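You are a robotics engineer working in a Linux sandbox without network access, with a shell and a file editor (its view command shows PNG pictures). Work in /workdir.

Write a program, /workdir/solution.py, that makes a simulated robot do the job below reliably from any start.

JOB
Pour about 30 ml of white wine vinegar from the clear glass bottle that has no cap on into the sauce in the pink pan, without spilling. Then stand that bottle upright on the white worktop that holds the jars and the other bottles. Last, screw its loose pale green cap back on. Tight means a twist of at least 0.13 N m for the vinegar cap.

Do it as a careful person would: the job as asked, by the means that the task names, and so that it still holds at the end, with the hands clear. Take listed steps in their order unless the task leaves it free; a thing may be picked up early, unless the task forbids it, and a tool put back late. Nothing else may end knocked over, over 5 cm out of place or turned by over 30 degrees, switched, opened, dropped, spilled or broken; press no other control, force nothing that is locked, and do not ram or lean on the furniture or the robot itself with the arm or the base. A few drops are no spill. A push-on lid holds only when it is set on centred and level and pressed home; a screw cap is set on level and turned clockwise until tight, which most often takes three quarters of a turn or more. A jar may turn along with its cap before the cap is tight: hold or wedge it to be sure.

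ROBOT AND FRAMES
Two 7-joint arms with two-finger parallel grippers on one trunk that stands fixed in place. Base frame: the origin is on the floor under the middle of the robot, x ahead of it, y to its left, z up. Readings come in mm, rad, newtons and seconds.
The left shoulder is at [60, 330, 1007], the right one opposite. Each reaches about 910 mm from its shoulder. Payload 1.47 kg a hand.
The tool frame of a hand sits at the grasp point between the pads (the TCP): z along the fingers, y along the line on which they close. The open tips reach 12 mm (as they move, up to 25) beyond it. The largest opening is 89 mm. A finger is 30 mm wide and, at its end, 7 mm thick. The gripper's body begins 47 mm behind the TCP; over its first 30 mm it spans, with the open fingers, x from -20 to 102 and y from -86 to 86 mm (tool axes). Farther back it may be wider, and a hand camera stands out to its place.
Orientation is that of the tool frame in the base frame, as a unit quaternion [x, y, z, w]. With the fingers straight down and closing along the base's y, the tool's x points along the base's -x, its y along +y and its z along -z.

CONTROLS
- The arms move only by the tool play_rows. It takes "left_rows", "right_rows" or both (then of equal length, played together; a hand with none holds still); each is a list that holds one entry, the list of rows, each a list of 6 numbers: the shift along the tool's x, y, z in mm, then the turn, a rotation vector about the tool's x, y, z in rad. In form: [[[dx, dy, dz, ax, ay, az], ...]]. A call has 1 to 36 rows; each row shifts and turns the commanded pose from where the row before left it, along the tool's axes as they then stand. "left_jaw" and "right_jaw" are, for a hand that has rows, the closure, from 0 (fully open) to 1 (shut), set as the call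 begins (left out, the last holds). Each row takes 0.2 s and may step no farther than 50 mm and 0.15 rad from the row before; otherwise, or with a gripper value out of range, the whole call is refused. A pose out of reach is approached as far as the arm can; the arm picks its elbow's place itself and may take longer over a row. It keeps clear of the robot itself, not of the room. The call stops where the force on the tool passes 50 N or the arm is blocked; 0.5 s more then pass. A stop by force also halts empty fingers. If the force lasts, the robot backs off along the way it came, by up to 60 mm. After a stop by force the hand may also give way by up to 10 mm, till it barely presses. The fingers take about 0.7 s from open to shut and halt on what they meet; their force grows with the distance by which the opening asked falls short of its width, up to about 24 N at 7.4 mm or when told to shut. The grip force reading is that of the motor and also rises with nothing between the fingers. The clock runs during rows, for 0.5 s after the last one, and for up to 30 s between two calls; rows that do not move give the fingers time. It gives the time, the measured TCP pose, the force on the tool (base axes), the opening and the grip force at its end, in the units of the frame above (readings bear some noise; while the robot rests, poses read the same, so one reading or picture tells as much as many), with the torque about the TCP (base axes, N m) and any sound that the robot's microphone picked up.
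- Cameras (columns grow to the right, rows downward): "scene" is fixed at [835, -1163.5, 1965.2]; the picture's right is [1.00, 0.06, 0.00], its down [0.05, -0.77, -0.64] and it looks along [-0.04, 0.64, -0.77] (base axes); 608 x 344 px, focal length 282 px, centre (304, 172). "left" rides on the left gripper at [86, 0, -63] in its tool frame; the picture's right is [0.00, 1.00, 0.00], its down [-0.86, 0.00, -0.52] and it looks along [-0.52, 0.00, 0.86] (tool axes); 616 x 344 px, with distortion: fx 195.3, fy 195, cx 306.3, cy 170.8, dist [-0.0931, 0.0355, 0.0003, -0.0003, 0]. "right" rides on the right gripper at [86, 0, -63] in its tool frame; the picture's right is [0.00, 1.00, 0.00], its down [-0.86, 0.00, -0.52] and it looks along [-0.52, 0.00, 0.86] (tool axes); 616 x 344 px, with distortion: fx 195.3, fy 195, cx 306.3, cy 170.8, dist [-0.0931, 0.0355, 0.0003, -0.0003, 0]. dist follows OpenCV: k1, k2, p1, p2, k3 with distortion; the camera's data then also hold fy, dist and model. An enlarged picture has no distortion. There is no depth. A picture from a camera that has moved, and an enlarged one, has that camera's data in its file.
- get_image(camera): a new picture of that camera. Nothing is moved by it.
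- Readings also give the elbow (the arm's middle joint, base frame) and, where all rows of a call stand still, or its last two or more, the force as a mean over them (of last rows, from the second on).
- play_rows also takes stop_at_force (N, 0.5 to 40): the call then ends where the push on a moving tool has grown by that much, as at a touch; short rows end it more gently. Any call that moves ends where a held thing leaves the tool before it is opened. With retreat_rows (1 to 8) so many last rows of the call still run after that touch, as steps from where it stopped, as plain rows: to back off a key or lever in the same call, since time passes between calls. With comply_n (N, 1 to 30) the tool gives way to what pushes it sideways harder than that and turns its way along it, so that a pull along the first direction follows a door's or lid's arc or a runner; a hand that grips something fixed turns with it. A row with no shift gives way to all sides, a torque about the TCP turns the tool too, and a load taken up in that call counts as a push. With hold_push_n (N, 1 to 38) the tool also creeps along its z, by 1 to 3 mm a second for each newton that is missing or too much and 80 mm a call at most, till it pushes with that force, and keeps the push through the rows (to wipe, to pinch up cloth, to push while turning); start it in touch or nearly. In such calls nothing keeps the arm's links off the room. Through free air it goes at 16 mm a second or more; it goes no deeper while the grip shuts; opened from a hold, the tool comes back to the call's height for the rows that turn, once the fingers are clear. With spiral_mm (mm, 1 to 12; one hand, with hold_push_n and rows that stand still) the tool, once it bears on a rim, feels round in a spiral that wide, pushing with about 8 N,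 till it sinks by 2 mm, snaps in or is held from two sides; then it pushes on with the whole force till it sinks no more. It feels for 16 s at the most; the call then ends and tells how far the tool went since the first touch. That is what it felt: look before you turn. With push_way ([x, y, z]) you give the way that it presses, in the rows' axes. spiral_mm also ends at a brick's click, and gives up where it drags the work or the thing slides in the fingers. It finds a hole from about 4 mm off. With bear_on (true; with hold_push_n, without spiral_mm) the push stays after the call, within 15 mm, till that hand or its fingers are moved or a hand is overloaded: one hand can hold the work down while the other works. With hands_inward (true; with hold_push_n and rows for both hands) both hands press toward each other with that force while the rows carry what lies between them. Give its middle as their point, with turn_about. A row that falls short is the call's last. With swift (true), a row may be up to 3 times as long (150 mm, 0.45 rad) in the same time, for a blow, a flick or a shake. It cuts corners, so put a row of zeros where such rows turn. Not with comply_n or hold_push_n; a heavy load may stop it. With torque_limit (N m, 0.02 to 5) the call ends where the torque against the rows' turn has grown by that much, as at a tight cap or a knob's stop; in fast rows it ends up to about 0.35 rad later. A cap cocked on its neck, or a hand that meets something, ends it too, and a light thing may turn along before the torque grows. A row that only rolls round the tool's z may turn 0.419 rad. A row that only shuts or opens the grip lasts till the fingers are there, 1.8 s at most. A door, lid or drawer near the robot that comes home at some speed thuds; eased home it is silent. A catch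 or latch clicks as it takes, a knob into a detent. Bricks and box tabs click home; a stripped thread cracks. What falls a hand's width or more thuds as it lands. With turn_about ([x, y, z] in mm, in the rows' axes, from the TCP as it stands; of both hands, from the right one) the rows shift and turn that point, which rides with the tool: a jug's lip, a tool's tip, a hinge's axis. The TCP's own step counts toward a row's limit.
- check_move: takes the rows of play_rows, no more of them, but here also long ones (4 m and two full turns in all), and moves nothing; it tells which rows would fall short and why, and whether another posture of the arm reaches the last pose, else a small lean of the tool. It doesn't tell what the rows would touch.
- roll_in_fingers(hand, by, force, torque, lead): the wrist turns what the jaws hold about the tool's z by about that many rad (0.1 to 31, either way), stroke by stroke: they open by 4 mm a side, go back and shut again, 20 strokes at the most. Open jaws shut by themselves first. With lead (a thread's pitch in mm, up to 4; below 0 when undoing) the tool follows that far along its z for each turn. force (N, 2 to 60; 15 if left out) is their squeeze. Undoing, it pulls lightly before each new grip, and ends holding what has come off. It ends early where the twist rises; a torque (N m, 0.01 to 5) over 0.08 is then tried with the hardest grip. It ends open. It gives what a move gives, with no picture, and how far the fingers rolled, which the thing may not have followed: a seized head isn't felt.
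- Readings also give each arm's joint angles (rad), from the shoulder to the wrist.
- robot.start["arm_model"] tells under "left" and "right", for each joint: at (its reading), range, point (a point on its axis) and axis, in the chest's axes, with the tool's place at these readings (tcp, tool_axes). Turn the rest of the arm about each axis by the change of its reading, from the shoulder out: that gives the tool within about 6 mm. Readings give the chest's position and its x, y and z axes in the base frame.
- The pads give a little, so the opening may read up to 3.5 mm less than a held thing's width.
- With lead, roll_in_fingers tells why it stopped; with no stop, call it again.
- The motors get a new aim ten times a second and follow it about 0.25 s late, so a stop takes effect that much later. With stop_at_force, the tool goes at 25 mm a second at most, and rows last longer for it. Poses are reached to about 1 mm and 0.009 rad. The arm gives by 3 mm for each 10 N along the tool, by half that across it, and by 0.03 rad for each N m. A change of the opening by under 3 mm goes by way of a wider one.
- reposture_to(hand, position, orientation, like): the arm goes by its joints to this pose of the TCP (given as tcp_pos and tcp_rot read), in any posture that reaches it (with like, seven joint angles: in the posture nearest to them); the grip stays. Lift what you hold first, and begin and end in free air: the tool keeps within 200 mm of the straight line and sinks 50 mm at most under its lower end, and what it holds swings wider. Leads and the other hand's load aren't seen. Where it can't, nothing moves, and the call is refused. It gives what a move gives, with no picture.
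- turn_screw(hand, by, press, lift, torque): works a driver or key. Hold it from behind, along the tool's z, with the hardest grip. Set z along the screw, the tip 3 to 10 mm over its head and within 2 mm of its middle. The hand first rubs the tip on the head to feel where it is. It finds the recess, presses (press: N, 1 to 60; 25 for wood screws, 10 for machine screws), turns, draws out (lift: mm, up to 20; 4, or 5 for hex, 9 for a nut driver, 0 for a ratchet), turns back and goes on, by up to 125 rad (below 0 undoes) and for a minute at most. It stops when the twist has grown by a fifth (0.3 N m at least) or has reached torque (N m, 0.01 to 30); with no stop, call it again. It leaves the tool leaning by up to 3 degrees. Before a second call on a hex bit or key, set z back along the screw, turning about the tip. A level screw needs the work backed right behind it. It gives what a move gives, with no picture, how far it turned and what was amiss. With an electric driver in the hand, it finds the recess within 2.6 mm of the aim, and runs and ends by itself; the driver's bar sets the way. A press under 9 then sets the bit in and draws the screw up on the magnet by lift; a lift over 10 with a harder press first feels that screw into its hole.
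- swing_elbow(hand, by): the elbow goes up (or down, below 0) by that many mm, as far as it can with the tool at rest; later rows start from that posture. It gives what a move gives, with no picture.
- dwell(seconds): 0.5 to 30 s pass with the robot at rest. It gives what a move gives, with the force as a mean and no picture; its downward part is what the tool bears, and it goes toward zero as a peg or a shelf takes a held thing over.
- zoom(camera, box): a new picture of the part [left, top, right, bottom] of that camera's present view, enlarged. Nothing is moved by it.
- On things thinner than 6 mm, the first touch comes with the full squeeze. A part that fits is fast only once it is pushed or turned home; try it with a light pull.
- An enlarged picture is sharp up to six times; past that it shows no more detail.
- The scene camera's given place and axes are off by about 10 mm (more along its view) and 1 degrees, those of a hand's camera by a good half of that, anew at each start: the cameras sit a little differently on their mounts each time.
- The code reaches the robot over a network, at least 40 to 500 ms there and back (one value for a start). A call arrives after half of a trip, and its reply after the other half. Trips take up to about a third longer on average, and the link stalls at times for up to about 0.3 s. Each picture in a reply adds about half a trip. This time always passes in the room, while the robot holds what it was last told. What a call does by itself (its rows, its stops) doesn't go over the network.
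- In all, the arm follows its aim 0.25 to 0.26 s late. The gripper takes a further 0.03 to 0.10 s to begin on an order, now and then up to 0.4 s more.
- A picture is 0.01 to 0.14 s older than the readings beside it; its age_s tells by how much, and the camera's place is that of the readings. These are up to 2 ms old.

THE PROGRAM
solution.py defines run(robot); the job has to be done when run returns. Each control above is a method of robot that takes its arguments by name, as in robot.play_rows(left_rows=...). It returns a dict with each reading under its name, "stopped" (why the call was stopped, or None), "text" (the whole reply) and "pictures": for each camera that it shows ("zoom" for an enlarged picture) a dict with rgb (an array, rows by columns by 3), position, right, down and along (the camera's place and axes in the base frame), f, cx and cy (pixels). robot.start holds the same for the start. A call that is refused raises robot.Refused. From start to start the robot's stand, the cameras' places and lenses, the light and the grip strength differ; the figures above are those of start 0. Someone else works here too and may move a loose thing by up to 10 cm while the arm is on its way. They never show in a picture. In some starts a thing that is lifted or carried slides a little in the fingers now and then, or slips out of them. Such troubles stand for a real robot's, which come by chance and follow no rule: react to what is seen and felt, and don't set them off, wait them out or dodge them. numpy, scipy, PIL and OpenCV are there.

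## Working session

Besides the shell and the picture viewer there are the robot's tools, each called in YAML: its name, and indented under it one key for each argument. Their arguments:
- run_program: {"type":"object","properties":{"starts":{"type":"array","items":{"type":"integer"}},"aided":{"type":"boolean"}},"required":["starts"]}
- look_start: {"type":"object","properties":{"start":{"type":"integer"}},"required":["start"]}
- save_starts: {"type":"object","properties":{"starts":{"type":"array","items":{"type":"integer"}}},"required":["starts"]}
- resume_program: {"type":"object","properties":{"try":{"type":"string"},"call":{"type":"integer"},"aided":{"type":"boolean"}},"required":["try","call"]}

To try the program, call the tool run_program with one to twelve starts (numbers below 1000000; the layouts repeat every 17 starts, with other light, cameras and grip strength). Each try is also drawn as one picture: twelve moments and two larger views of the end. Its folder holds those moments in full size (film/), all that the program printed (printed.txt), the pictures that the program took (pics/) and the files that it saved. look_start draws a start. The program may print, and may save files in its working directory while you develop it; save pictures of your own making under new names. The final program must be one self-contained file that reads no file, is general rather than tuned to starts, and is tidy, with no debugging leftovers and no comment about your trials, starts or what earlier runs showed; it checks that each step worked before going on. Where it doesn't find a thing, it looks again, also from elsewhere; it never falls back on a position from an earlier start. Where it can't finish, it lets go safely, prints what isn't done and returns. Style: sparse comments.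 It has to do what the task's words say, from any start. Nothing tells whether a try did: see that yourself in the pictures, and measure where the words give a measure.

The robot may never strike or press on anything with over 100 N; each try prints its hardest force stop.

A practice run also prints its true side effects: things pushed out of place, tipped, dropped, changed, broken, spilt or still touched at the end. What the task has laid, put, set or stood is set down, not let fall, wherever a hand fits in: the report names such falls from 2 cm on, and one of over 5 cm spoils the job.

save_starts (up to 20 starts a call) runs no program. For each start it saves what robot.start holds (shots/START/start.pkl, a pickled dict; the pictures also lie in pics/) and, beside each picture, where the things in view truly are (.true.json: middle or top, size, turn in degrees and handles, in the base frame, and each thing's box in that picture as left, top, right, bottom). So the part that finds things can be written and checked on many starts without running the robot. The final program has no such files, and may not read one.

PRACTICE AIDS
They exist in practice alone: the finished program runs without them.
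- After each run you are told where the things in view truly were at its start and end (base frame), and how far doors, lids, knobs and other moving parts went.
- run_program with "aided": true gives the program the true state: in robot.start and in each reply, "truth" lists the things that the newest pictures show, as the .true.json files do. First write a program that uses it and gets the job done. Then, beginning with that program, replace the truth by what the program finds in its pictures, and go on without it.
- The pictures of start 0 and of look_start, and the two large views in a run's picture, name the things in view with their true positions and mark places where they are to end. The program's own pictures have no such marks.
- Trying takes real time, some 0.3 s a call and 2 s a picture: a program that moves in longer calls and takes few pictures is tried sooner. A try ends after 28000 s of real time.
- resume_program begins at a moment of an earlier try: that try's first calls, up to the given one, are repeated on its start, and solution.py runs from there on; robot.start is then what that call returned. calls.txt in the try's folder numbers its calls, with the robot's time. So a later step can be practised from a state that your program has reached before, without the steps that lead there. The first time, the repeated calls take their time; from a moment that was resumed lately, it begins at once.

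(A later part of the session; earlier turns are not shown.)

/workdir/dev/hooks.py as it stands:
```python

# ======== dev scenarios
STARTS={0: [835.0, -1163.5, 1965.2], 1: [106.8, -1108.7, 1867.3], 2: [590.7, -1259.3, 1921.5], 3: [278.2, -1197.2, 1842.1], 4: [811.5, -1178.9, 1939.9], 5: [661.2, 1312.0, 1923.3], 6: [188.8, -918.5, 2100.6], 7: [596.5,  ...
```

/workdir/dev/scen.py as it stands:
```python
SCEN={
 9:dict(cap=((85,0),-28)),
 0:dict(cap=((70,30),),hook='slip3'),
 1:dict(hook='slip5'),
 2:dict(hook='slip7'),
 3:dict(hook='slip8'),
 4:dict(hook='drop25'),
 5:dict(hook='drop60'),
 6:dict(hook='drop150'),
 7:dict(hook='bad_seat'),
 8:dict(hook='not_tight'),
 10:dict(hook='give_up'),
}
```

run_program:
  starts: [9,0,1,2,3,4,5,6,7,8,10]
  aided: true

```text
start 9: the program ran to its end; ended at 328 s after 135 calls; force stops 0; side effects: none; picture: runs/017_start9/film.png
truly, at the start (base frame, mm): vinegar bottle middle [442.0, 172.0, 998.0], turned -59.0 degrees; saute pan middle [617.0, 317.0, 950.0], turned -139.0 degrees; second worktop top [838.0, -433.0, 910.0], turned -90.0 degrees; vinegar cap middle [580.0, -50.0, 918.0], turned -90.0 degrees; garlic powder lid middle [680.0, -155.0, 1002.0], turned -102.0 degrees; ground ginger lid middle [710.0, -75.0, 1016.0], turned -82.0 degrees; teaspoon measure middle [584.0, -209.0, 913.0], turned -78.0 degrees; garlic powder jar middle [680.0, -155.0, 958.0], turned -102.0 degrees; front right burner knob middle [421.0, 90.0, 838.0], turned to 0.0 degrees (shut 0.0, open 160.0); ground ginger jar middle [710.0, -75.0, 965.0], turned -82.0 degrees; garlic bulb middle [680.0, -255.0, 936.0], turned -90.0 degrees; tablespoon measure middle [570.0, -348.0, 914.0], turned -85.0 degrees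; rear right burner knob middle [421.0, 195.0, 838.0], turned to 0.0 degrees (shut 0.0, open 160.0)
truly, at the end (base frame, mm): vinegar bottle middle [587.0, -82.0, 993.0], turned -101.0 degrees; saute pan middle [617.0, 317.0, 950.0], turned -139.0 degrees; second worktop top [838.0, -433.0, 910.0], turned -90.0 degrees; vinegar cap middle [587.0, -82.0, 1071.0], turned -117.0 degrees; teaspoon measure middle [584.0, -209.0, 913.0], turned -78.0 degrees; garlic powder jar middle [680.0, -155.0, 958.0], turned -102.0 degrees; garlic powder lid middle [680.0, -155.0, 1002.0], turned -102.0 degrees; ground ginger jar middle [710.0, -75.0, 965.0], turned -82.0 degrees; ground ginger lid middle [710.0, -75.0, 1016.0], turned -82.0 degrees; front right burner knob middle [421.0, 90.0, 838.0], turned to 0.0 degrees (shut 0.0, open 160.0); garlic bulb middle [680.0, -255.0, 936.0], turned -90.0 degrees; tablespoon measure middle [570.0, -348.0, 914.0], turned -85.0 degrees; rear right burner knob middle [421.0, 195.0, 838.0], turned to 0.0 degrees (shut 0.0, open 160.0); maple syrup bottle middle [825.0, -100.0, 1001.0], turned -80.0 degrees; maple syrup cap middle [825.0, -100.0, 1088.0], turned -80.0 degrees; second top drawer middle [776.0, -218.0, 788.0], slid to 0.0 (shut 0.0, open 475.0)
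truly, parts that move: front right burner knob turns from 0 (shut) to 160 (open) degrees: 0 at the start, 0 to 0 on the way, 0 at the end; rear right burner knob turns from 0 (shut) to 160 (open) degrees: 0 at the start, 0 to 0 on the way, 0 at the end; second top drawer slides from 0 (shut) to 475 (open) mm: 0 at the start, 0 to 0 on the way, 0 at the end; oven knob turns from 0 (shut) to 240 (open) degrees: 0 at the start, 0 to 0 on the way, 0 at the end
SCENARIO {'cap': ((85, 0), -28)}
Poured about 31 ml.
Done.

start 0: the program ran to its end; ended at 351 s after 163 calls; force stops 0; side effects: none; picture: runs/017_start0/film.png
truly, at the start (base frame, mm): vinegar bottle middle [442.0, 172.0, 998.0], turned -59.0 degrees; saute pan middle [617.0, 317.0, 950.0], turned -139.0 degrees; second worktop top [838.0, -433.0, 910.0], turned -90.0 degrees; vinegar cap middle [580.0, -50.0, 918.0], turned -90.0 degrees; garlic powder lid middle [680.0, -155.0, 1002.0], turned -102.0 degrees; teaspoon measure middle [584.0, -209.0, 913.0], turned -78.0 degrees; ground ginger lid middle [710.0, -75.0, 1016.0], turned -82.0 degrees; garlic powder jar middle [680.0, -155.0, 958.0], turned -102.0 degrees; front right burner knob middle [421.0, 90.0, 838.0], turned to 0.0 degrees (shut 0.0, open 160.0); ground ginger jar middle [710.0, -75.0, 965.0], turned -82.0 degrees; garlic bulb middle [680.0, -255.0, 936.0], turned -90.0 degrees; tablespoon measure middle [570.0, -348.0, 914.0], turned -85.0 degrees
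truly, at the end (base frame, mm): vinegar bottle middle [592.0, -81.0, 993.0], turned -100.0 degrees; saute pan middle [617.0, 317.0, 950.0], turned -139.0 degrees; second worktop top [838.0, -433.0, 910.0], turned -90.0 degrees; vinegar cap middle [592.0, -81.0, 1071.0], turned -138.0 degrees; teaspoon measure middle [584.0, -209.0, 913.0], turned -78.0 degrees; garlic powder lid middle [680.0, -155.0, 1002.0], turned -102.0 degrees; garlic powder jar middle [680.0, -155.0, 958.0], turned -102.0 degrees; ground ginger jar middle [710.0, -75.0, 965.0], turned -82.0 degrees; ground ginger lid middle [710.0, -75.0, 1016.0], turned -82.0 degrees; front right burner knob middle [421.0, 90.0, 838.0], turned to 0.0 degrees (shut 0.0, open 160.0); garlic bulb middle [680.0, -255.0, 936.0], turned -90.0 degrees; tablespoon measure middle [570.0, -348.0, 914.0], turned -85.0 degrees; rear right burner knob middle [421.0, 195.0, 838.0], turned to 0.0 degrees (shut 0.0, open 160.0); maple syrup bottle middle [825.0, -100.0, 1001.0], turned -80.0 degrees; maple syrup cap middle [825.0, -100.0, 1088.0], turned -80.0 degrees; second top drawer middle [776.0, -218.0, 788.0], slid to 0.0 (shut 0.0, open 475.0)
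truly, parts that move: front right burner knob turns from 0 (shut) to 160 (open) degrees: 0 at the start, 0 to 0 on the way, 0 at the end; rear right burner knob turns from 0 (shut) to 160 (open) degrees: 0 at the start, 0 to 0 on the way, 0 at the end; second top drawer slides from 0 (shut) to 475 (open) mm: 0 at the start, 0 to 0 on the way, 0 at the end; oven knob turns from 0 (shut) to 240 (open) degrees: 0 at the start, 0 to 0 on the way, 0 at the end
SCENARIO {'cap': ((70, 30),), 'hook': 'slip3'}
Setback: the bottle has slipped
Poured about 30 ml.
Done.

start 1: the program ran to its end; ended at 258 s after 130 calls; force stops 0; side effects: none; picture: runs/017_start1/film.png
truly, at the start (base frame, mm): vinegar bottle middle [392.0, 172.0, 998.0], turned -59.0 degrees; saute pan middle [567.0, 318.0, 950.0], turned -139.0 degrees; second worktop top [788.0, -433.0, 910.0], turned -90.0 degrees; vinegar cap middle [530.0, -50.0, 918.0], turned -90.0 degrees; ground ginger lid middle [660.0, -75.0, 1016.0], turned -82.0 degrees; garlic powder lid middle [630.0, -155.0, 1002.0], turned -102.0 degrees; garlic powder jar middle [630.0, -155.0, 958.0], turned -102.0 degrees; teaspoon measure middle [534.0, -209.0, 913.0], turned -78.0 degrees; ground ginger jar middle [660.0, -75.0, 965.0], turned -82.0 degrees; front right burner knob middle [371.0, 90.0, 838.0], turned to 0.0 degrees (shut 0.0, open 160.0); maple syrup cap middle [775.0, -100.0, 1088.0], turned -80.0 degrees; garlic bulb middle [630.0, -255.0, 936.0], turned -90.0 degrees; measuring spoon middle [481.0, 389.0, 918.0], turned -55.0 degrees; rear right burner knob middle [371.0, 195.0, 838.0], turned to 0.0 degrees (shut 0.0, open 160.0); tablespoon measure middle [520.0, -348.0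, 914.0], turned -85.0 degrees; maple syrup bottle middle [775.0, -100.0, 1001.0], turned -80.0 degrees
truly, at the end (base frame, mm): vinegar bottle middle [550.0, -66.0, 993.0], turned -101.0 degrees; saute pan middle [567.0, 318.0, 950.0], turned -139.0 degrees; second worktop top [788.0, -433.0, 910.0], turned -90.0 degrees; vinegar cap middle [550.0, -66.0, 1071.0], turned -100.0 degrees; teaspoon measure middle [534.0, -209.0, 913.0], turned -78.0 degrees; garlic powder jar middle [630.0, -155.0, 958.0], turned -102.0 degrees; garlic powder lid middle [630.0, -155.0, 1002.0], turned -102.0 degrees; ground ginger jar middle [660.0, -75.0, 965.0], turned -82.0 degrees; ground ginger lid middle [660.0, -75.0, 1016.0], turned -82.0 degrees; front right burner knob middle [371.0, 90.0, 838.0], turned to 0.0 degrees (shut 0.0, open 160.0); garlic bulb middle [630.0, -255.0, 936.0], turned -90.0 degrees; tablespoon measure middle [520.0, -348.0, 914.0], turned -85.0 degrees; rear right burner knob middle [371.0, 195.0, 838.0], turned to 0.0 degrees (shut 0.0, open 160.0); maple syrup bottle middle [775.0, -100.0, 1001.0], turned -80.0 degrees; maple syrup cap middle [775.0, -100.0, 1088.0], turned -80.0 degrees; second top drawer middle [726.0, -218.0, 788.0], slid to 0.0 (shut 0.0, open 475.0)
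truly, parts that move: front right burner knob turns from 0 (shut) to 160 (open) degrees: 0 at the start, 0 to 0 on the way, 0 at the end; rear right burner knob turns from 0 (shut) to 160 (open) degrees: 0 at the start, 0 to 0 on the way, 0 at the end; oven knob turns from 0 (shut) to 240 (open) degrees: 0 at the start, 0 to 0 on the way, 0 at the end; second top drawer slides from 0 (shut) to 475 (open) mm: 0 at the start, 0 to 0 on the way, 0 at the end
SCENARIO {'hook': 'slip5'}
Poured about 31 ml.
Setback: the bottle has slipped
Done.

start 2: the program ran to its end; ended at 299 s after 129 calls; force stops 0; side effects: none; picture: runs/017_start2/film.png
truly, at the start (base frame, mm): vinegar bottle middle [442.0, 122.0, 998.0], turned -59.0 degrees; saute pan middle [617.0, 267.0, 950.0], turned -139.0 degrees; second worktop top [838.0, -483.0, 910.0], turned -90.0 degrees; vinegar cap middle [580.0, -100.0, 918.0], turned -90.0 degrees; garlic powder lid middle [680.0, -205.0, 1002.0], turned -102.0 degrees; teaspoon measure middle [584.0, -259.0, 913.0], turned -78.0 degrees; ground ginger lid middle [710.0, -125.0, 1016.0], turned -82.0 degrees; garlic powder jar middle [680.0, -205.0, 958.0], turned -102.0 degrees; front right burner knob middle [421.0, 40.0, 838.0], turned to 0.0 degrees (shut 0.0, open 160.0); ground ginger jar middle [710.0, -125.0, 965.0], turned -82.0 degrees; measuring spoon middle [531.0, 339.0, 918.0], turned -55.0 degrees; tablespoon measure middle [570.0, -398.0, 914.0], turned -85.0 degrees; garlic bulb middle [680.0, -305.0, 936.0], turned -90.0 degrees
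truly, at the end (base frame, mm): vinegar bottle middle [596.0, -165.0, 993.0], turned -100.0 degrees; saute pan middle [617.0, 267.0, 950.0], turned -139.0 degrees; second worktop top [838.0, -483.0, 910.0], turned -90.0 degrees; vinegar cap middle [596.0, -165.0, 1071.0], turned -87.0 degrees; teaspoon measure middle [584.0, -259.0, 913.0], turned -78.0 degrees; garlic powder lid middle [680.0, -205.0, 1002.0], turned -102.0 degrees; garlic powder jar middle [680.0, -205.0, 958.0], turned -102.0 degrees; ground ginger jar middle [710.0, -125.0, 965.0], turned -82.0 degrees; ground ginger lid middle [710.0, -125.0, 1016.0], turned -82.0 degrees; garlic bulb middle [680.0, -305.0, 936.0], turned -90.0 degrees; tablespoon measure middle [570.0, -398.0, 914.0], turned -85.0 degrees; front right burner knob middle [421.0, 40.0, 838.0], turned to 0.0 degrees (shut 0.0, open 160.0); maple syrup bottle middle [825.0, -150.0, 1001.0], turned -80.0 degrees; maple syrup cap middle [825.0, -150.0, 1088.0], turned -80.0 degrees; measuring jug middle [790.0, -370.0, 982.0], turned -110.0 degrees; second top drawer middle [776.0, -268.0, 788.0], slid to 0.0 (shut 0.0, open 475.0)
truly, parts that move: front right burner knob turns from 0 (shut) to 160 (open) degrees: 0 at the start, 0 to 0 on the way, 0 at the end; rear right burner knob turns from 0 (shut) to 160 (open) degrees: 0 at the start, 0 to 0 on the way, 0 at the end; oven knob turns from 0 (shut) to 240 (open) degrees: 0 at the start, 0 to 0 on the way, 0 at the end; second top drawer slides from 0 (shut) to 475 (open) mm: 0 at the start, 0 to 0 on the way, 0 at the end
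SCENARIO {'hook': 'slip7'}
Poured about 29 ml.
Setback: the bottle has slipped
Done.

start 3: the program ran to its end; ended at 238 s after 105 calls; force stops 0; side effects: none; picture: runs/017_start3/film.png
truly, at the start (base frame, mm): vinegar bottle middle [442.0, 172.0, 998.0], turned -59.0 degrees; saute pan middle [617.0, 318.0, 950.0], turned -139.0 degrees; second worktop top [838.0, -433.0, 910.0], turned -90.0 degrees; rear right burner knob middle [421.0, 195.0, 838.0], turned to 0.0 degrees (shut 0.0, open 160.0); measuring spoon middle [531.0, 389.0, 918.0], turned -55.0 degrees; front right burner knob middle [421.0, 90.0, 838.0], turned to 0.0 degrees (shut 0.0, open 160.0); vinegar cap middle [580.0, -50.0, 918.0], turned -90.0 degrees; garlic powder lid middle [680.0, -155.0, 1002.0], turned -102.0 degrees; teaspoon measure middle [584.0, -209.0, 913.0], turned -78.0 degrees
truly, at the end (base frame, mm): vinegar bottle middle [586.0, -79.0, 993.0], turned -100.0 degrees; saute pan middle [617.0, 318.0, 950.0], turned -139.0 degrees; second worktop top [838.0, -433.0, 910.0], turned -90.0 degrees; vinegar cap middle [586.0, -79.0, 1071.0], turned -91.0 degrees; teaspoon measure middle [584.0, -209.0, 913.0], turned -78.0 degrees; garlic powder jar middle [680.0, -155.0, 958.0], turned -102.0 degrees; garlic powder lid middle [680.0, -155.0, 1002.0], turned -102.0 degrees; ground ginger jar middle [710.0, -75.0, 965.0], turned -82.0 degrees; ground ginger lid middle [710.0, -75.0, 1016.0], turned -82.0 degrees; front right burner knob middle [421.0, 90.0, 838.0], turned to 0.0 degrees (shut 0.0, open 160.0); garlic bulb middle [680.0, -255.0, 936.0], turned -90.0 degrees; tablespoon measure middle [570.0, -348.0, 914.0], turned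 -85.0 degrees; rear right burner knob middle [421.0, 195.0, 838.0], turned to 0.0 degrees (shut 0.0, open 160.0); maple syrup bottle middle [825.0, -100.0, 1001.0], turned -80.0 degrees; maple syrup cap middle [825.0, -100.0, 1088.0], turned -80.0 degrees; second top drawer middle [776.0, -218.0, 788.0], slid to 0.0 (shut 0.0, open 475.0)
truly, parts that move: rear right burner knob turns from 0 (shut) to 160 (open) degrees: 0 at the start, 0 to 0 on the way, 0 at the end; front right burner knob turns from 0 (shut) to 160 (open) degrees: 0 at the start, 0 to 0 on the way, 0 at the end; oven knob turns from 0 (shut) to 240 (open) degrees: 0 at the start, 0 to 0 on the way, 0 at the end; second top drawer slides from 0 (shut) to 475 (open) mm: 0 at the start, 0 to 0 on the way, 0 at the end
SCENARIO {'hook': 'slip8'}
Poured about 31 ml.
Setback: the bottle has slipped
Done.

start 4: the program ran to its end; ended at 310 s after 135 calls; force stops 0; side effects: none; picture: runs/017_start4/film.png
truly, at the start (base frame, mm): vinegar bottle middle [392.0, 172.0, 998.0], turned -59.0 degrees; saute pan middle [567.0, 317.0, 950.0], turned -139.0 degrees; second worktop top [788.0, -433.0, 910.0], turned -90.0 degrees; garlic powder lid middle [630.0, -155.0, 1002.0], turned -102.0 degrees; vinegar cap middle [530.0, -50.0, 918.0], turned -90.0 degrees; ground ginger lid middle [660.0, -75.0, 1016.0], turned -82.0 degrees; teaspoon measure middle [534.0, -209.0, 913.0], turned -78.0 degrees; measuring spoon middle [481.0, 389.0, 918.0], turned -55.0 degrees; garlic powder jar middle [630.0, -155.0, 958.0], turned -102.0 degrees; ground ginger jar middle [660.0, -75.0, 965.0], turned -82.0 degrees; rear right burner knob middle [371.0, 195.0, 838.0],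 turned to 0.0 degrees (shut 0.0, open 160.0); garlic bulb middle [630.0, -255.0, 936.0], turned -90.0 degrees; maple syrup cap middle [775.0, -100.0, 1088.0], turned -80.0 degrees; front right burner knob middle [371.0, 90.0, 838.0], turned to 0.0 degrees (shut 0.0, open 160.0); tablespoon measure middle [520.0, -348.0, 914.0], turned -85.0 degrees; chilli paste middle [635.0, 246.0, 925.0]
truly, at the end (base frame, mm): vinegar bottle middle [552.0, -63.0, 993.0], turned -100.0 degrees; saute pan middle [567.0, 317.0, 950.0], turned -139.0 degrees; second worktop top [788.0, -433.0, 910.0], turned -90.0 degrees; vinegar cap middle [552.0, -63.0, 1071.0], turned -65.0 degrees; teaspoon measure middle [534.0, -209.0, 913.0], turned -78.0 degrees; garlic powder jar middle [630.0, -155.0, 958.0], turned -102.0 degrees; garlic powder lid middle [630.0, -155.0, 1002.0], turned -102.0 degrees; ground ginger jar middle [660.0, -75.0, 965.0], turned -82.0 degrees; ground ginger lid middle [660.0, -75.0, 1016.0], turned -82.0 degrees; front right burner knob middle [371.0, 90.0, 838.0], turned to 0.0 degrees (shut 0.0, open 160.0); garlic bulb middle [630.0, -255.0, 936.0], turned -90.0 degrees; tablespoon measure middle [520.0, -348.0, 914.0], turned -85.0 degrees; rear right burner knob middle [371.0, 195.0, 838.0], turned to 0.0 degrees (shut 0.0, open 160.0); maple syrup bottle middle [775.0, -100.0, 1001.0], turned -80.0 degrees; maple syrup cap middle [775.0, -100.0, 1088.0], turned -80.0 degrees; second top drawer middle [726.0, -218.0, 788.0], slid to 0.0 (shut 0.0, open 475.0)
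truly, parts that move: rear right burner knob turns from 0 (shut) to 160 (open) degrees: 0 at the start, 0 to 0 on the way, 0 at the end; front right burner knob turns from 0 (shut) to 160 (open) degrees: 0 at the start, 0 to 0 on the way, 0 at the end; oven knob turns from 0 (shut) to 240 (open) degrees: 0 at the start, 0 to 0 on the way, 0 at the end; second top drawer slides from 0 (shut) to 475 (open) mm: 0 at the start, 0 to 0 on the way, 0 at the end
SCENARIO {'hook': 'drop25'}
Poured about 32 ml.
Setback: the cap has slipped
Done.

start 5: the program ran to its end; ended at 363 s after 227 calls; force stops 0; side effects: none; picture: runs/017_start5/film.png
truly, at the start (base frame, mm): vinegar bottle middle [442.0, 122.0, 998.0], turned -59.0 degrees; saute pan middle [617.0, 267.0, 950.0], turned -139.0 degrees; second worktop top [838.0, -483.0, 910.0], turned -90.0 degrees; measuring spoon middle [531.0, 339.0, 918.0], turned -55.0 degrees; rear right burner knob middle [421.0, 145.0, 838.0], turned to 0.0 degrees (shut 0.0, open 160.0); front right burner knob middle [421.0, 40.0, 838.0], turned to 0.0 degrees (shut 0.0, open 160.0)
truly, at the end (base frame, mm): vinegar bottle middle [604.0, -115.0, 993.0], turned -93.0 degrees; saute pan middle [617.0, 267.0, 950.0], turned -139.0 degrees; second worktop top [838.0, -483.0, 910.0], turned -90.0 degrees; teaspoon measure middle [584.0, -259.0, 913.0], turned -78.0 degrees; garlic powder jar middle [680.0, -205.0, 958.0], turned -102.0 degrees; garlic powder lid middle [680.0, -205.0, 1002.0], turned -102.0 degrees; ground ginger jar middle [710.0, -125.0, 965.0], turned -82.0 degrees; ground ginger lid middle [710.0, -125.0, 1016.0], turned -82.0 degrees; front right burner knob middle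 [421.0, 40.0, 838.0], turned to 0.0 degrees (shut 0.0, open 160.0); garlic bulb middle [680.0, -305.0, 936.0], turned -90.0 degrees; vinegar cap middle [637.0, -361.0, 918.0], turned 82.0 degrees; tablespoon measure middle [570.0, -398.0, 914.0], turned -85.0 degrees; rear right burner knob middle [421.0, 145.0, 838.0], turned to 0.0 degrees (shut 0.0, open 160.0); maple syrup bottle middle [825.0, -150.0, 1001.0], turned -80.0 degrees; maple syrup cap middle [825.0, -150.0, 1088.0], turned -80.0 degrees; second top drawer middle [776.0, -268.0, 788.0], slid to 0.0 (shut 0.0, open 475.0)
truly, parts that move: rear right burner knob turns from 0 (shut) to 160 (open) degrees: 0 at the start, 0 to 0 on the way, 0 at the end; front right burner knob turns from 0 (shut) to 160 (open) degrees: 0 at the start, 0 to 0 on the way, 0 at the end; oven knob turns from 0 (shut) to 240 (open) degrees: 0 at the start, 0 to 0 on the way, 0 at the end; second top drawer slides from 0 (shut) to 475 (open) mm: 0 at the start, 0 to 0 on the way, 0 at the end
SCENARIO {'hook': 'drop60'}
Poured about 30 ml.
Setback: the cap has slipped
Setback: the cap did not go over the spout
Setback: the cap did not go over the spout
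Setback: the cap did not go over the spout
Setback: the cap did not go over the spout
Setback: the cap did not go over the spout
Setback: the cap did not go over the spout
Setback: the cap did not go over the spout
Setback: the cap did not go over the spout
Setback: the cap did not go over the spout
Setback: the cap did not go over the spout
Setback: the cap did not go over the spout
Setback: the cap did not go over the spout
Setback: the cap did not go over the spout
Not done: screwing the cap on

start 6: the program ran to its end; ended at 274 s after 139 calls; force stops 0; side effects: none; picture: runs/017_start6/film.png
truly, at the start (base frame, mm): vinegar bottle middle [442.0, 172.0, 998.0], turned -59.0 degrees; saute pan middle [617.0, 317.0, 950.0], turned -139.0 degrees; second worktop top [838.0, -433.0, 910.0], turned -90.0 degrees; vinegar cap middle [580.0, -50.0, 918.0], turned -90.0 degrees; measuring spoon middle [531.0, 389.0, 918.0], turned -55.0 degrees; rear right burner knob middle [421.0, 195.0, 838.0], turned to 0.0 degrees (shut 0.0, open 160.0); front right burner knob middle [421.0, 90.0, 838.0], turned to 0.0 degrees (shut 0.0, open 160.0); garlic powder lid middle [680.0, -155.0, 1002.0], turned -102.0 degrees; ground ginger lid middle [710.0, -75.0, 1016.0], turned -82.0 degrees
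truly, at the end (base frame, mm): vinegar bottle middle [588.0, -78.0, 993.0], turned -100.0 degrees; saute pan middle [617.0, 317.0, 950.0], turned -139.0 degrees; second worktop top [838.0, -433.0, 910.0], turned -90.0 degrees; vinegar cap middle [588.0, -78.0, 1071.0], turned -65.0 degrees; teaspoon measure middle [584.0, -209.0, 913.0], turned -78.0 degrees; garlic powder jar middle [680.0, -155.0, 958.0], turned -102.0 degrees; garlic powder lid middle [680.0, -155.0, 1002.0], turned -102.0 degrees; ground ginger jar middle [710.0, -75.0, 965.0], turned -82.0 degrees; ground ginger lid middle [710.0, -75.0, 1016.0], turned -82.0 degrees; front right burner knob middle [421.0, 90.0, 838.0], turned to 0.0 degrees (shut 0.0, open 160.0); garlic bulb middle [680.0, -255.0, 936.0], turned -90.0 degrees; tablespoon measure middle [570.0, -348.0, 914.0], turned -85.0 degrees; rear right burner knob middle [421.0, 195.0, 838.0], turned to 0.0 degrees (shut 0.0, open 160.0); maple syrup bottle middle [825.0, -100.0, 1001.0], turned -80.0 degrees; maple syrup cap middle [825.0, -100.0, 1088.0], turned -80.0 degrees; second top drawer middle [776.0, -218.0, 788.0], slid to 0.0 (shut 0.0, open 475.0)
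truly, parts that move: rear right burner knob turns from 0 (shut) to 160 (open) degrees: 0 at the start, 0 to 0 on the way, 0 at the end; front right burner knob turns from 0 (shut) to 160 (open) degrees: 0 at the start, 0 to 0 on the way, 0 at the end; oven knob turns from 0 (shut) to 240 (open) degrees: 0 at the start, 0 to 0 on the way, 0 at the end; second top drawer slides from 0 (shut) to 475 (open) mm: 0 at the start, 0 to 0 on the way, 0 at the end
SCENARIO {'hook': 'drop150'}
Poured about 31 ml.
Setback: the cap has slipped
Done.

start 7: the program ran to its end; ended at 304 s after 124 calls; force stops 0; side effects: none; picture: runs/017_start7/film.png
truly, at the start (base frame, mm): vinegar bottle middle [392.0, 172.0, 998.0], turned -59.0 degrees; saute pan middle [567.0, 317.0, 950.0], turned -139.0 degrees; second worktop top [788.0, -433.0, 910.0], turned -90.0 degrees; vinegar cap middle [530.0, -50.0, 918.0], turned -90.0 degrees; garlic powder lid middle [630.0, -155.0, 1002.0], turned -102.0 degrees; ground ginger lid middle [660.0, -75.0, 1016.0], turned -82.0 degrees; teaspoon measure middle [534.0, -209.0, 913.0], turned -78.0 degrees; garlic powder jar middle [630.0, -155.0, 958.0], turned -102.0 degrees; ground ginger jar middle [660.0, -75.0, 965.0], turned -82.0 degrees; measuring spoon middle [481.0, 389.0, 918.0], turned -55.0 degrees; rear right burner knob middle [371.0, 195.0, 838.0], turned to 0.0 degrees (shut 0.0, open 160.0); maple syrup cap middle [775.0, -100.0, 1088.0], turned -80.0 degrees; front right burner knob middle [371.0, 90.0, 838.0], turned to 0.0 degrees (shut 0.0, open 160.0); garlic bulb middle [630.0, -255.0, 936.0], turned -90.0 degrees; chilli paste middle [635.0, 246.0, 925.0]; tablespoon measure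 middle [520.0, -348.0, 914.0], turned -85.0 degrees
truly, at the end (base frame, mm): vinegar bottle middle [553.0, -66.0, 993.0], turned -100.0 degrees; saute pan middle [567.0, 317.0, 950.0], turned -139.0 degrees; second worktop top [788.0, -433.0, 910.0], turned -90.0 degrees; vinegar cap middle [553.0, -66.0, 1071.0], turned -90.0 degrees; teaspoon measure middle [534.0, -209.0, 913.0], turned -78.0 degrees; garlic powder lid middle [630.0, -155.0, 1002.0], turned -102.0 degrees; garlic powder jar middle [630.0, -155.0, 958.0], turned -102.0 degrees; ground ginger jar middle [660.0, -75.0, 965.0], turned -82.0 degrees; ground ginger lid middle [660.0, -75.0, 1016.0], turned -82.0 degrees; front right burner knob middle [371.0, 90.0, 838.0], turned to 0.0 degrees (shut 0.0, open 160.0); garlic bulb middle [630.0, -255.0, 936.0], turned -90.0 degrees; tablespoon measure middle [520.0, -348.0, 914.0], turned -85.0 degrees; rear right burner knob middle [371.0, 195.0, 838.0], turned to 0.0 degrees (shut 0.0, open 160.0); maple syrup bottle middle [775.0, -100.0, 1001.0], turned -80.0 degrees; maple syrup cap middle [775.0, -100.0, 1088.0], turned -80.0 degrees; second top drawer middle [726.0, -218.0, 788.0], slid to 0.0 (shut 0.0, open 475.0)
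truly, parts that move: rear right burner knob turns from 0 (shut) to 160 (open) degrees: 0 at the start, 0 to 0 on the way, 0 at the end; front right burner knob turns from 0 (shut) to 160 (open) degrees: 0 at the start, 0 to 0 on the way, 0 at the end; oven knob turns from 0 (shut) to 240 (open) degrees: 0 at the start, 0 to 0 on the way, 0 at the end; second top drawer slides from 0 (shut) to 475 (open) mm: 0 at the start, 0 to 0 on the way, 0 at the end
SCENARIO {'hook': 'bad_seat'}
Setback: the bottle has slipped
Poured about 27 ml.
Setback: the cap did not go over the spout
Done.

start 8: the program ran to its end; ended at 314 s after 124 calls; force stops 0; side effects: none; picture: runs/017_start8/film.png
truly, at the start (base frame, mm): vinegar bottle middle [442.0, 122.0, 998.0], turned -59.0 degrees; saute pan middle [617.0, 267.0, 950.0], turned -139.0 degrees; second worktop top [838.0, -483.0, 910.0], turned -90.0 degrees; vinegar cap middle [580.0, -100.0, 918.0], turned -90.0 degrees; garlic powder lid middle [680.0, -205.0, 1002.0], turned -102.0 degrees; ground ginger lid middle [710.0, -125.0, 1016.0], turned -82.0 degrees; teaspoon measure middle [584.0, -259.0, 913.0], turned -78.0 degrees; front right burner knob middle [421.0, 40.0, 838.0], turned to 0.0 degrees (shut 0.0, open 160.0); garlic powder jar middle [680.0, -205.0, 958.0], turned -102.0 degrees; ground ginger jar middle [710.0, -125.0, 965.0], turned -82.0 degrees
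truly, at the end (base frame, mm): vinegar bottle middle [601.0, -117.0, 993.0], turned -100.0 degrees; saute pan middle [617.0, 267.0, 950.0], turned -139.0 degrees; second worktop top [838.0, -483.0, 910.0], turned -90.0 degrees; vinegar cap middle [601.0, -117.0, 1071.0], turned 176.0 degrees; teaspoon measure middle [584.0, -259.0, 913.0], turned -78.0 degrees; garlic powder jar middle [680.0, -205.0, 958.0], turned -102.0 degrees; garlic powder lid middle [680.0, -205.0, 1002.0], turned -102.0 degrees; ground ginger jar middle [710.0, -125.0, 965.0], turned -82.0 degrees; ground ginger lid middle [710.0, -125.0, 1016.0], turned -82.0 degrees; front right burner knob middle [421.0, 40.0, 838.0], turned to 0.0 degrees (shut 0.0, open 160.0); garlic bulb middle [680.0, -305.0, 936.0], turned -90.0 degrees; tablespoon measure middle [570.0, -398.0, 914.0], turned -85.0 degrees; rear right burner knob middle [421.0, 145.0, 838.0], turned to 0.0 degrees (shut 0.0, open 160.0); maple syrup bottle middle [825.0, -150.0, 1001.0], turned -80.0 degrees; maple syrup cap middle [825.0, -150.0, 1088.0], turned -80.0 degrees; second top drawer middle [776.0, -268.0, 788.0], slid to 0.0 (shut 0.0, open 475.0)
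truly, parts that move: front right burner knob turns from 0 (shut) to 160 (open) degrees: 0 at the start, 0 to 0 on the way, 0 at the end; rear right burner knob turns from 0 (shut) to 160 (open) degrees: 0 at the start, 0 to 0 on the way, 0 at the end; oven knob turns from 0 (shut) to 240 (open) degrees: 0 at the start, 0 to 0 on the way, 0 at the end; second top drawer slides from 0 (shut) to 475 (open) mm: 0 at the start, 0 to 0 on the way, 0 at the end
SCENARIO {'hook': 'not_tight'}
Poured about 28 ml.
Setback: the cap did not come tight
Done.

start 10: the program ran to its end; ended at 194 s after 101 calls; force stops 0; side effects: none; picture: runs/017_start10/film.png
truly, at the start (base frame, mm): vinegar bottle middle [392.0, 172.0, 998.0], turned -59.0 degrees; saute pan middle [567.0, 317.0, 950.0], turned -139.0 degrees; second worktop top [788.0, -433.0, 910.0], turned -90.0 degrees; vinegar cap middle [530.0, -50.0, 918.0], turned -90.0 degrees; garlic powder lid middle [630.0, -155.0, 1002.0], turned -102.0 degrees; ground ginger lid middle [660.0, -75.0, 1016.0], turned -82.0 degrees; teaspoon measure middle [534.0, -209.0, 913.0], turned -78.0 degrees; garlic powder jar middle [630.0, -155.0, 958.0], turned -102.0 degrees; ground ginger jar middle [660.0, -75.0, 965.0], turned -82.0 degrees; measuring spoon middle [481.0, 389.0, 918.0], turned -55.0 degrees; front right burner knob middle [371.0, 90.0, 838.0], turned to 0.0 degrees (shut 0.0, open 160.0); rear right burner knob middle [371.0, 195.0, 838.0], turned to 0.0 degrees (shut 0.0, open 160.0); garlic bulb middle [630.0, -255.0, 936.0], turned -90.0 degrees; maple syrup cap middle [775.0, -100.0, 1088.0], turned -80.0 degrees; tablespoon measure middle [520.0, -348.0, 914.0], turned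 -85.0 degrees; maple syrup bottle middle [775.0, -100.0, 1001.0], turned -80.0 degrees
truly, at the end (base frame, mm): vinegar bottle middle [550.0, -65.0, 993.0], turned -100.0 degrees; saute pan middle [567.0, 317.0, 950.0], turned -139.0 degrees; second worktop top [788.0, -433.0, 910.0], turned -90.0 degrees; teaspoon measure middle [534.0, -209.0, 913.0], turned -78.0 degrees; garlic powder lid middle [630.0, -155.0, 1002.0], turned -102.0 degrees; garlic powder jar middle [630.0, -155.0, 958.0], turned -102.0 degrees; ground ginger jar middle [660.0, -75.0, 965.0], turned -82.0 degrees; ground ginger lid middle [660.0, -75.0, 1016.0], turned -82.0 degrees; front right burner knob middle [371.0, 90.0, 838.0], turned to 0.0 degrees (shut 0.0, open 160.0); garlic bulb middle [630.0, -255.0, 936.0], turned -90.0 degrees; vinegar cap middle [587.0, -310.0, 918.0], turned -127.0 degrees; tablespoon measure middle [520.0, -348.0, 914.0], turned -85.0 degrees; rear right burner knob middle [371.0, 195.0, 838.0], turned to 0.0 degrees (shut 0.0, open 160.0); maple syrup bottle middle [775.0, -100.0, 1001.0], turned -80.0 degrees; maple syrup cap middle [775.0, -100.0, 1088.0], turned -80.0 degrees; second top drawer middle [726.0, -218.0, 788.0], slid to 0.0 (shut 0.0, open 475.0)
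truly, parts that move: front right burner knob turns from 0 (shut) to 160 (open) degrees: 0 at the start, 0 to 0 on the way, 0 at the end; rear right burner knob turns from 0 (shut) to 160 (open) degrees: 0 at the start, 0 to 0 on the way, 0 at the end; oven knob turns from 0 (shut) to 240 (open) degrees: 0 at the start, 0 to 0 on the way, 0 at the end; second top drawer slides from 0 (shut) to 475 (open) mm: 0 at the start, 0 to 0 on the way, 0 at the end
SCENARIO {'hook': 'give_up'}
Poured about 27 ml.
Giving up: fake
Not done: screwing the cap on
```

```bash
cd /workdir; awk '/cap has slipped/{f=1} f' runs/017_start5/log.txt | grep -v ' pic ' | sed 's/take_cap>//; s/go_and_look>//' | cut -c1-190 | grep -v 'TILT' | sed -n '1,28p;46,62p'; grep 'pic' runs/017_start5/log.txt | sed -n '21,38p'; grep '!!!!!' runs/017_*/log.txt | cut -c1-200; grep -l thud runs/017_*/log.txt
```

```text
##### Setback: the cap has slipped
75 138.3 raise_right_hand>set_jaw r [ 581.4 -102.5 1126.8]  50.8 0.0 [ 0.7  0.4 -0.4  1.1  0.2  1.7 -2.7]  
76 139.5 raise_right_hand>set_jaw r [ 581.5 -102.5 1126.9]  88.7 0.1 [ 0.7  0.4 -0.4  1.1  0.2  1.7 -2.7]  
77 141.9 raise_right_hand>move>move r [ 429.8 -251.1 1179.3]  88.7 0.0 [ 0.8 -0.3 -0.4  1.7 -0.1  1.7 -2.8]  
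      open vinegar bottle [ 665.4  221.3 1048.7] sup 0.70 tool [-68.    0.    3.9] err [ 0.3 -0.3 -0.3] tilt 0 1.3s
79 144.0 move>move l [ 662.2  221.  1118.1]  51.9 26.6 [ 2.4 -0.2 -1.9  2.1 -2.   1.3  2.2]  
      pale green cap [575.8 -54.3 914.1] sup 1.07 tool [-146.8  193.3  267.3] err [-2.2 -0.3  4.1] tilt 180 0.7s
82 147.9 survey>move>move r [ 577.8  -53.2 1055.3]  88.7 0.0 [ 0.8  0.4 -0.4  1.3  0.2  1.5 -2.3]  
      pale green cap [577.6 -52.8 910.8] sup 1.08 tool [  0.1   0.7 144.5] err [-0.4  1.2  0.8] tilt 180 0.6s
84 155.5 survey>move>move r [ 575.1  -55.6 1062.6]  88.7 0.2 [ 1.1  0.5 -0.9  1.2  0.4  1.6  0.5]  
      pale green cap [577.6 -53.  910.7] sup 1.07 tool [  1.7  -3.5 151.9] err [-0.4  1.   0.7] tilt 180 0.5s
86 159.8 survey>move>move r [ 575.   -54.9 1063.4]  88.7 0.0 [ 0.9  0.4 -0.6  1.2  0.2  1.5 -0.9]  
      pale green cap [577.7 -53.4 909.7] sup 1.00 tool [  2.2   1.6 153.7] err [-0.3  0.6 -0.3] tilt 180 0.4s
88 165.2 survey>move>move r [ 521.9  -28.3 1038.5]  88.7 0.0 [ 0.4  0.1  0.3  1.9 -0.6  1.1 -1.7]  
      pale green cap [577.3 -52.8 910.8] sup 1.08 tool [ 11.1   0.2 140.9] err [-0.7  1.2  0.8] tilt 180 0.5s
90 167.5 survey>move>move r [ 575.8  -53.2 1025.3]  88.7 0.0 [ 0.2  0.4  0.4  1.4 -0.1  1.4 -2.1]  
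      pale green cap [577.7 -53.1 911. ] sup 1.08 tool [ -1.7   0.7 114.3] err [-0.3  0.9  1. ] tilt 180 0.4s
   SURVEY [577.7 -53.  910.2] err [-0.3  1.   0.2] tilt 180 [-1.  -2.1 11.5 -5.7 -9.7 -5.5]
92 169.2 move>move r [ 578.5  -53.7 1019.9]  88.7 0.1 [ 0.2  0.4  0.4  1.4 -0.1  1.4 -2.1]  
93 170.4 set_jaw r [ 578.4  -53.3 1019.9]  51.8 0.2 [ 0.2  0.4  0.4  1.4 -0.2  1.4 -2.1]  
94 178.2 touch_down r [578.3 -54.9 957.6]  51.8 0.1 [ 0.2  0.4  0.4  1.5 -0.2  1.2 -2.1]  
      pale green cap [577.4 -53.  910. ] sup 1.09 tool [ 1.8  1.7 47.5] err [-0.6  1.   0. ] tilt 180 0.6s
96 180.0 move>move r [577.5 -52.7 944.7]  51.8 0.1 [ 0.2  0.4  0.4  1.6 -0.2  1.2 -2.1]  
97 180.8 move>move>move>move r [577.3 -52.3 943.4]  51.8 0.1 [ 0.2  0.4  0.4  1.6 -0.2  1.2 -2.1]  
98 182.7 touch_down r [576.1 -52.8 937.5]  51.8 0.5 [ 0.2  0.4  0.4  1.6 -0.2  1.2 -2.1]  ['stopped in row 7 (right hand): the force on the tool changed by as much as was asked; the commande
99 183.5 move>move r [575.9 -52.6 940.9]  51.8 0.1 [ 0.2  0.4  0.4  1.6 -0.2  1.2 -2.1]  
100 184.4 set_jaw r [576.  -52.6 940.9]  35.8 26.9 [ 0.2  0.4  0.4  1.6 -0.2  1.2 -2.1]  
101 187.0 move>move r [ 577.1  -53.9 1131.3]  35.8 26.7 [ 0.3  0.5  0.4  0.9 -0.2  1.8 -2.1]  
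120 221.4 screw_cap>seat_cap>move>move r [ 601.7 -152.3 1122.7]  35.8 27.0 [ 0.2  0.4  0.2  1.1 -0.1  1.7 -1.2]  
      open vinegar bottle [ 604.4 -114.   910.6] sup 0.58 tool [ 39.6   0.3 211.9] err [0.4 1.  0.6] tilt 0 1.6s
122 224.5 screw_cap>seat_cap>move>move r [ 603.7 -113.6 1123.3]  35.8 27.1 [ 0.3  0.5  0.2  0.9 -0.1  1.7 -1.1]  
      pale green cap [ 603.4 -114.9 1092.3] sup 0.77 tool [-1.4 -0.2 31. ] err [-0.6  1.1 -0.7] tilt 180 0.7s
124 226.3 screw_cap>seat_cap>move>move r [ 604.4 -112.5 1113. ]  35.8 27.1 [ 0.3  0.5  0.2  1.  -0.1  1.7 -1.1]  
125 228.6 screw_cap>seat_cap>touch_down r [ 604.1 -111.7 1106.9]  35.8 26.5 [ 0.3  0.5  0.2  1.  -0.1  1.7 -1.1]  ['stopped in row 9 (right hand): the force on the tool changed by as much as
##### Setback: the cap did not go over the spout
126 229.6 raise_right_hand>move>move r [ 603.9 -112.9 1123.9]  35.8 26.7 [ 0.3  0.5  0.2  0.9 -0.1  1.7 -1.1]  
127 230.5 screw_cap>seat_cap>move>move r [ 602.  -148.  1124.7]  35.8 26.9 [ 0.2  0.4  0.2  1.  -0.1  1.7 -1.1]  
      open vinegar bottle [ 604.3 -113.8  910.9] sup 0.58 tool [ 35.2   0.5 213.7] err [0.3 1.2 0.9] tilt 0 1.5s
129 233.4 screw_cap>seat_cap>move>move r [ 603.9 -113.  1123. ]  35.8 26.8 [ 0.3  0.5  0.2  0.9 -0.1  1.7 -1.1]  
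      pale green cap [ 603.8 -114.1 1092.7] sup 0.81 tool [-1.2 -0.  30.3] err [-0.2  0.9 -0.3] tilt 180 0.5s
131 235.0 screw_cap>seat_cap>move>move r [ 605.  -113.4 1111.9]  35.8 26.4 [ 0.3  0.5  0.2  1.  -0.1  1.7 -1.1]  
132 237.3 screw_cap>seat_cap>touch_down r [ 605.3 -113.5 1106.9]  35.8 26.9 [ 0.3  0.5  0.2  1.  -0.1  1.7 -1.1]  ['stopped in row 8 (right hand): the force on the tool changed by as much as
##### Setback: the cap did not go over the spout
133 238.2 raise_right_hand>move>move r [ 604.8 -113.9 1123. ]  35.8 26.9 [ 0.3  0.5  0.2  0.9 -0.1  1.7 -1.1]  
134 239.2 screw_cap>seat_cap>move>move r [ 601.9 -149.1 1123.6]  35.8 27.0 [ 0.2  0.4  0.2  1.1 -0.1  1.7 -1.2]  
52 pic 21 take_cap>scan>inspect>view
54 pic 22 take_cap>survey>track>inspect>view
56 pic 23 take_cap>survey>inspect>view
58 pic 24 take_cap>survey>inspect>view
60 pic 25 take_cap>survey>inspect>view
62 pic 26 take_cap>survey>inspect>view
66 pic 27 take_cap>track>inspect>view
78 pic 28 lift_bottle>bottle_sits_well>inspect>view
80 pic 29 take_cap>scan>view
81 pic 30 take_cap>scan>inspect>view
83 pic 31 take_cap>survey>track>inspect>view
85 pic 32 take_cap>survey>inspect>view
87 pic 33 take_cap>survey>inspect>view
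89 pic 34 take_cap>survey>inspect>view
91 pic 35 take_cap>survey>inspect>view
95 pic 36 take_cap>track>inspect>view
102 pic 37 take_cap>check_cap>inspect>view
103 pic 38 lift_bottle>bottle_sits_well>inspect>view
runs/017_start6/log.txt
```

```bash
cd /workdir; ls; ls dev runs; wc dev/main.py; cat dev/mk.sh
```

```text
dev
pics
runs
shots
solution.py
start0
dev:
col.py
col2.py
e1.py
e2.py
e3.py
e4.py
e5.py
hooks.py
hooks_body.py
k2.py
k3.py
k4.py
k5.py
kin.py
lib.py
main.py
main_v1.py
main_v2.py
mk.sh
mont.py
mounts.pkl
ov.py
scen.py
st.py
t1.py
t10.py
t11.py
t2.py
t3.py
t4.py
t5.py
t6.py
t7.py
t8.py
t9.py
tri.py
v0.py
v1.py
v2.py
v3.py
vis.py
wrap.py

runs:
003_start0
004_start0
005_start3
006_start1
006_start2
006_start6
007_start6
008_start3
009_start4
009_start8
009_start9
010_start5
012_start10
012_start12
012_start14
012_start17
012_start23
012_start25
012_start34
012_start4
013_start17
014_start11
014_start13
014_start15
014_start16
014_start18
014_start19
014_start20
014_start21
014_start22
014_start24
014_start26
014_start7
015_start40
015_start41
015_start42
015_start43
015_start44
015_start45
015_start46
015_start47
015_start51
015_start52
015_start54
015_start55
016_start0
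016_start1
016_start2
016_start3
016_start4
016_start5
016_start6
016_start7
016_start8
016_start9
017_start0
017_start1
017_start10
017_start2
017_start3
017_start4
017_start5
017_start6
017_start7
017_start8
017_start9
  888  4752 42878 dev/main.py
#!/bin/bash
# mk.sh [fast] [scen]
cd /workdir; cat dev/main.py dev/wrap.py > solution.py
[ "$2" = scen ] && cat dev/hooks.py dev/hooks_body.py dev/scen.py >> solution.py
[ "$1" = fast ] && sed -i 's/^FAST=False/FAST=True/' solution.py
python3 -c "import ast;ast.parse(open('solution.py').read())"; date
```

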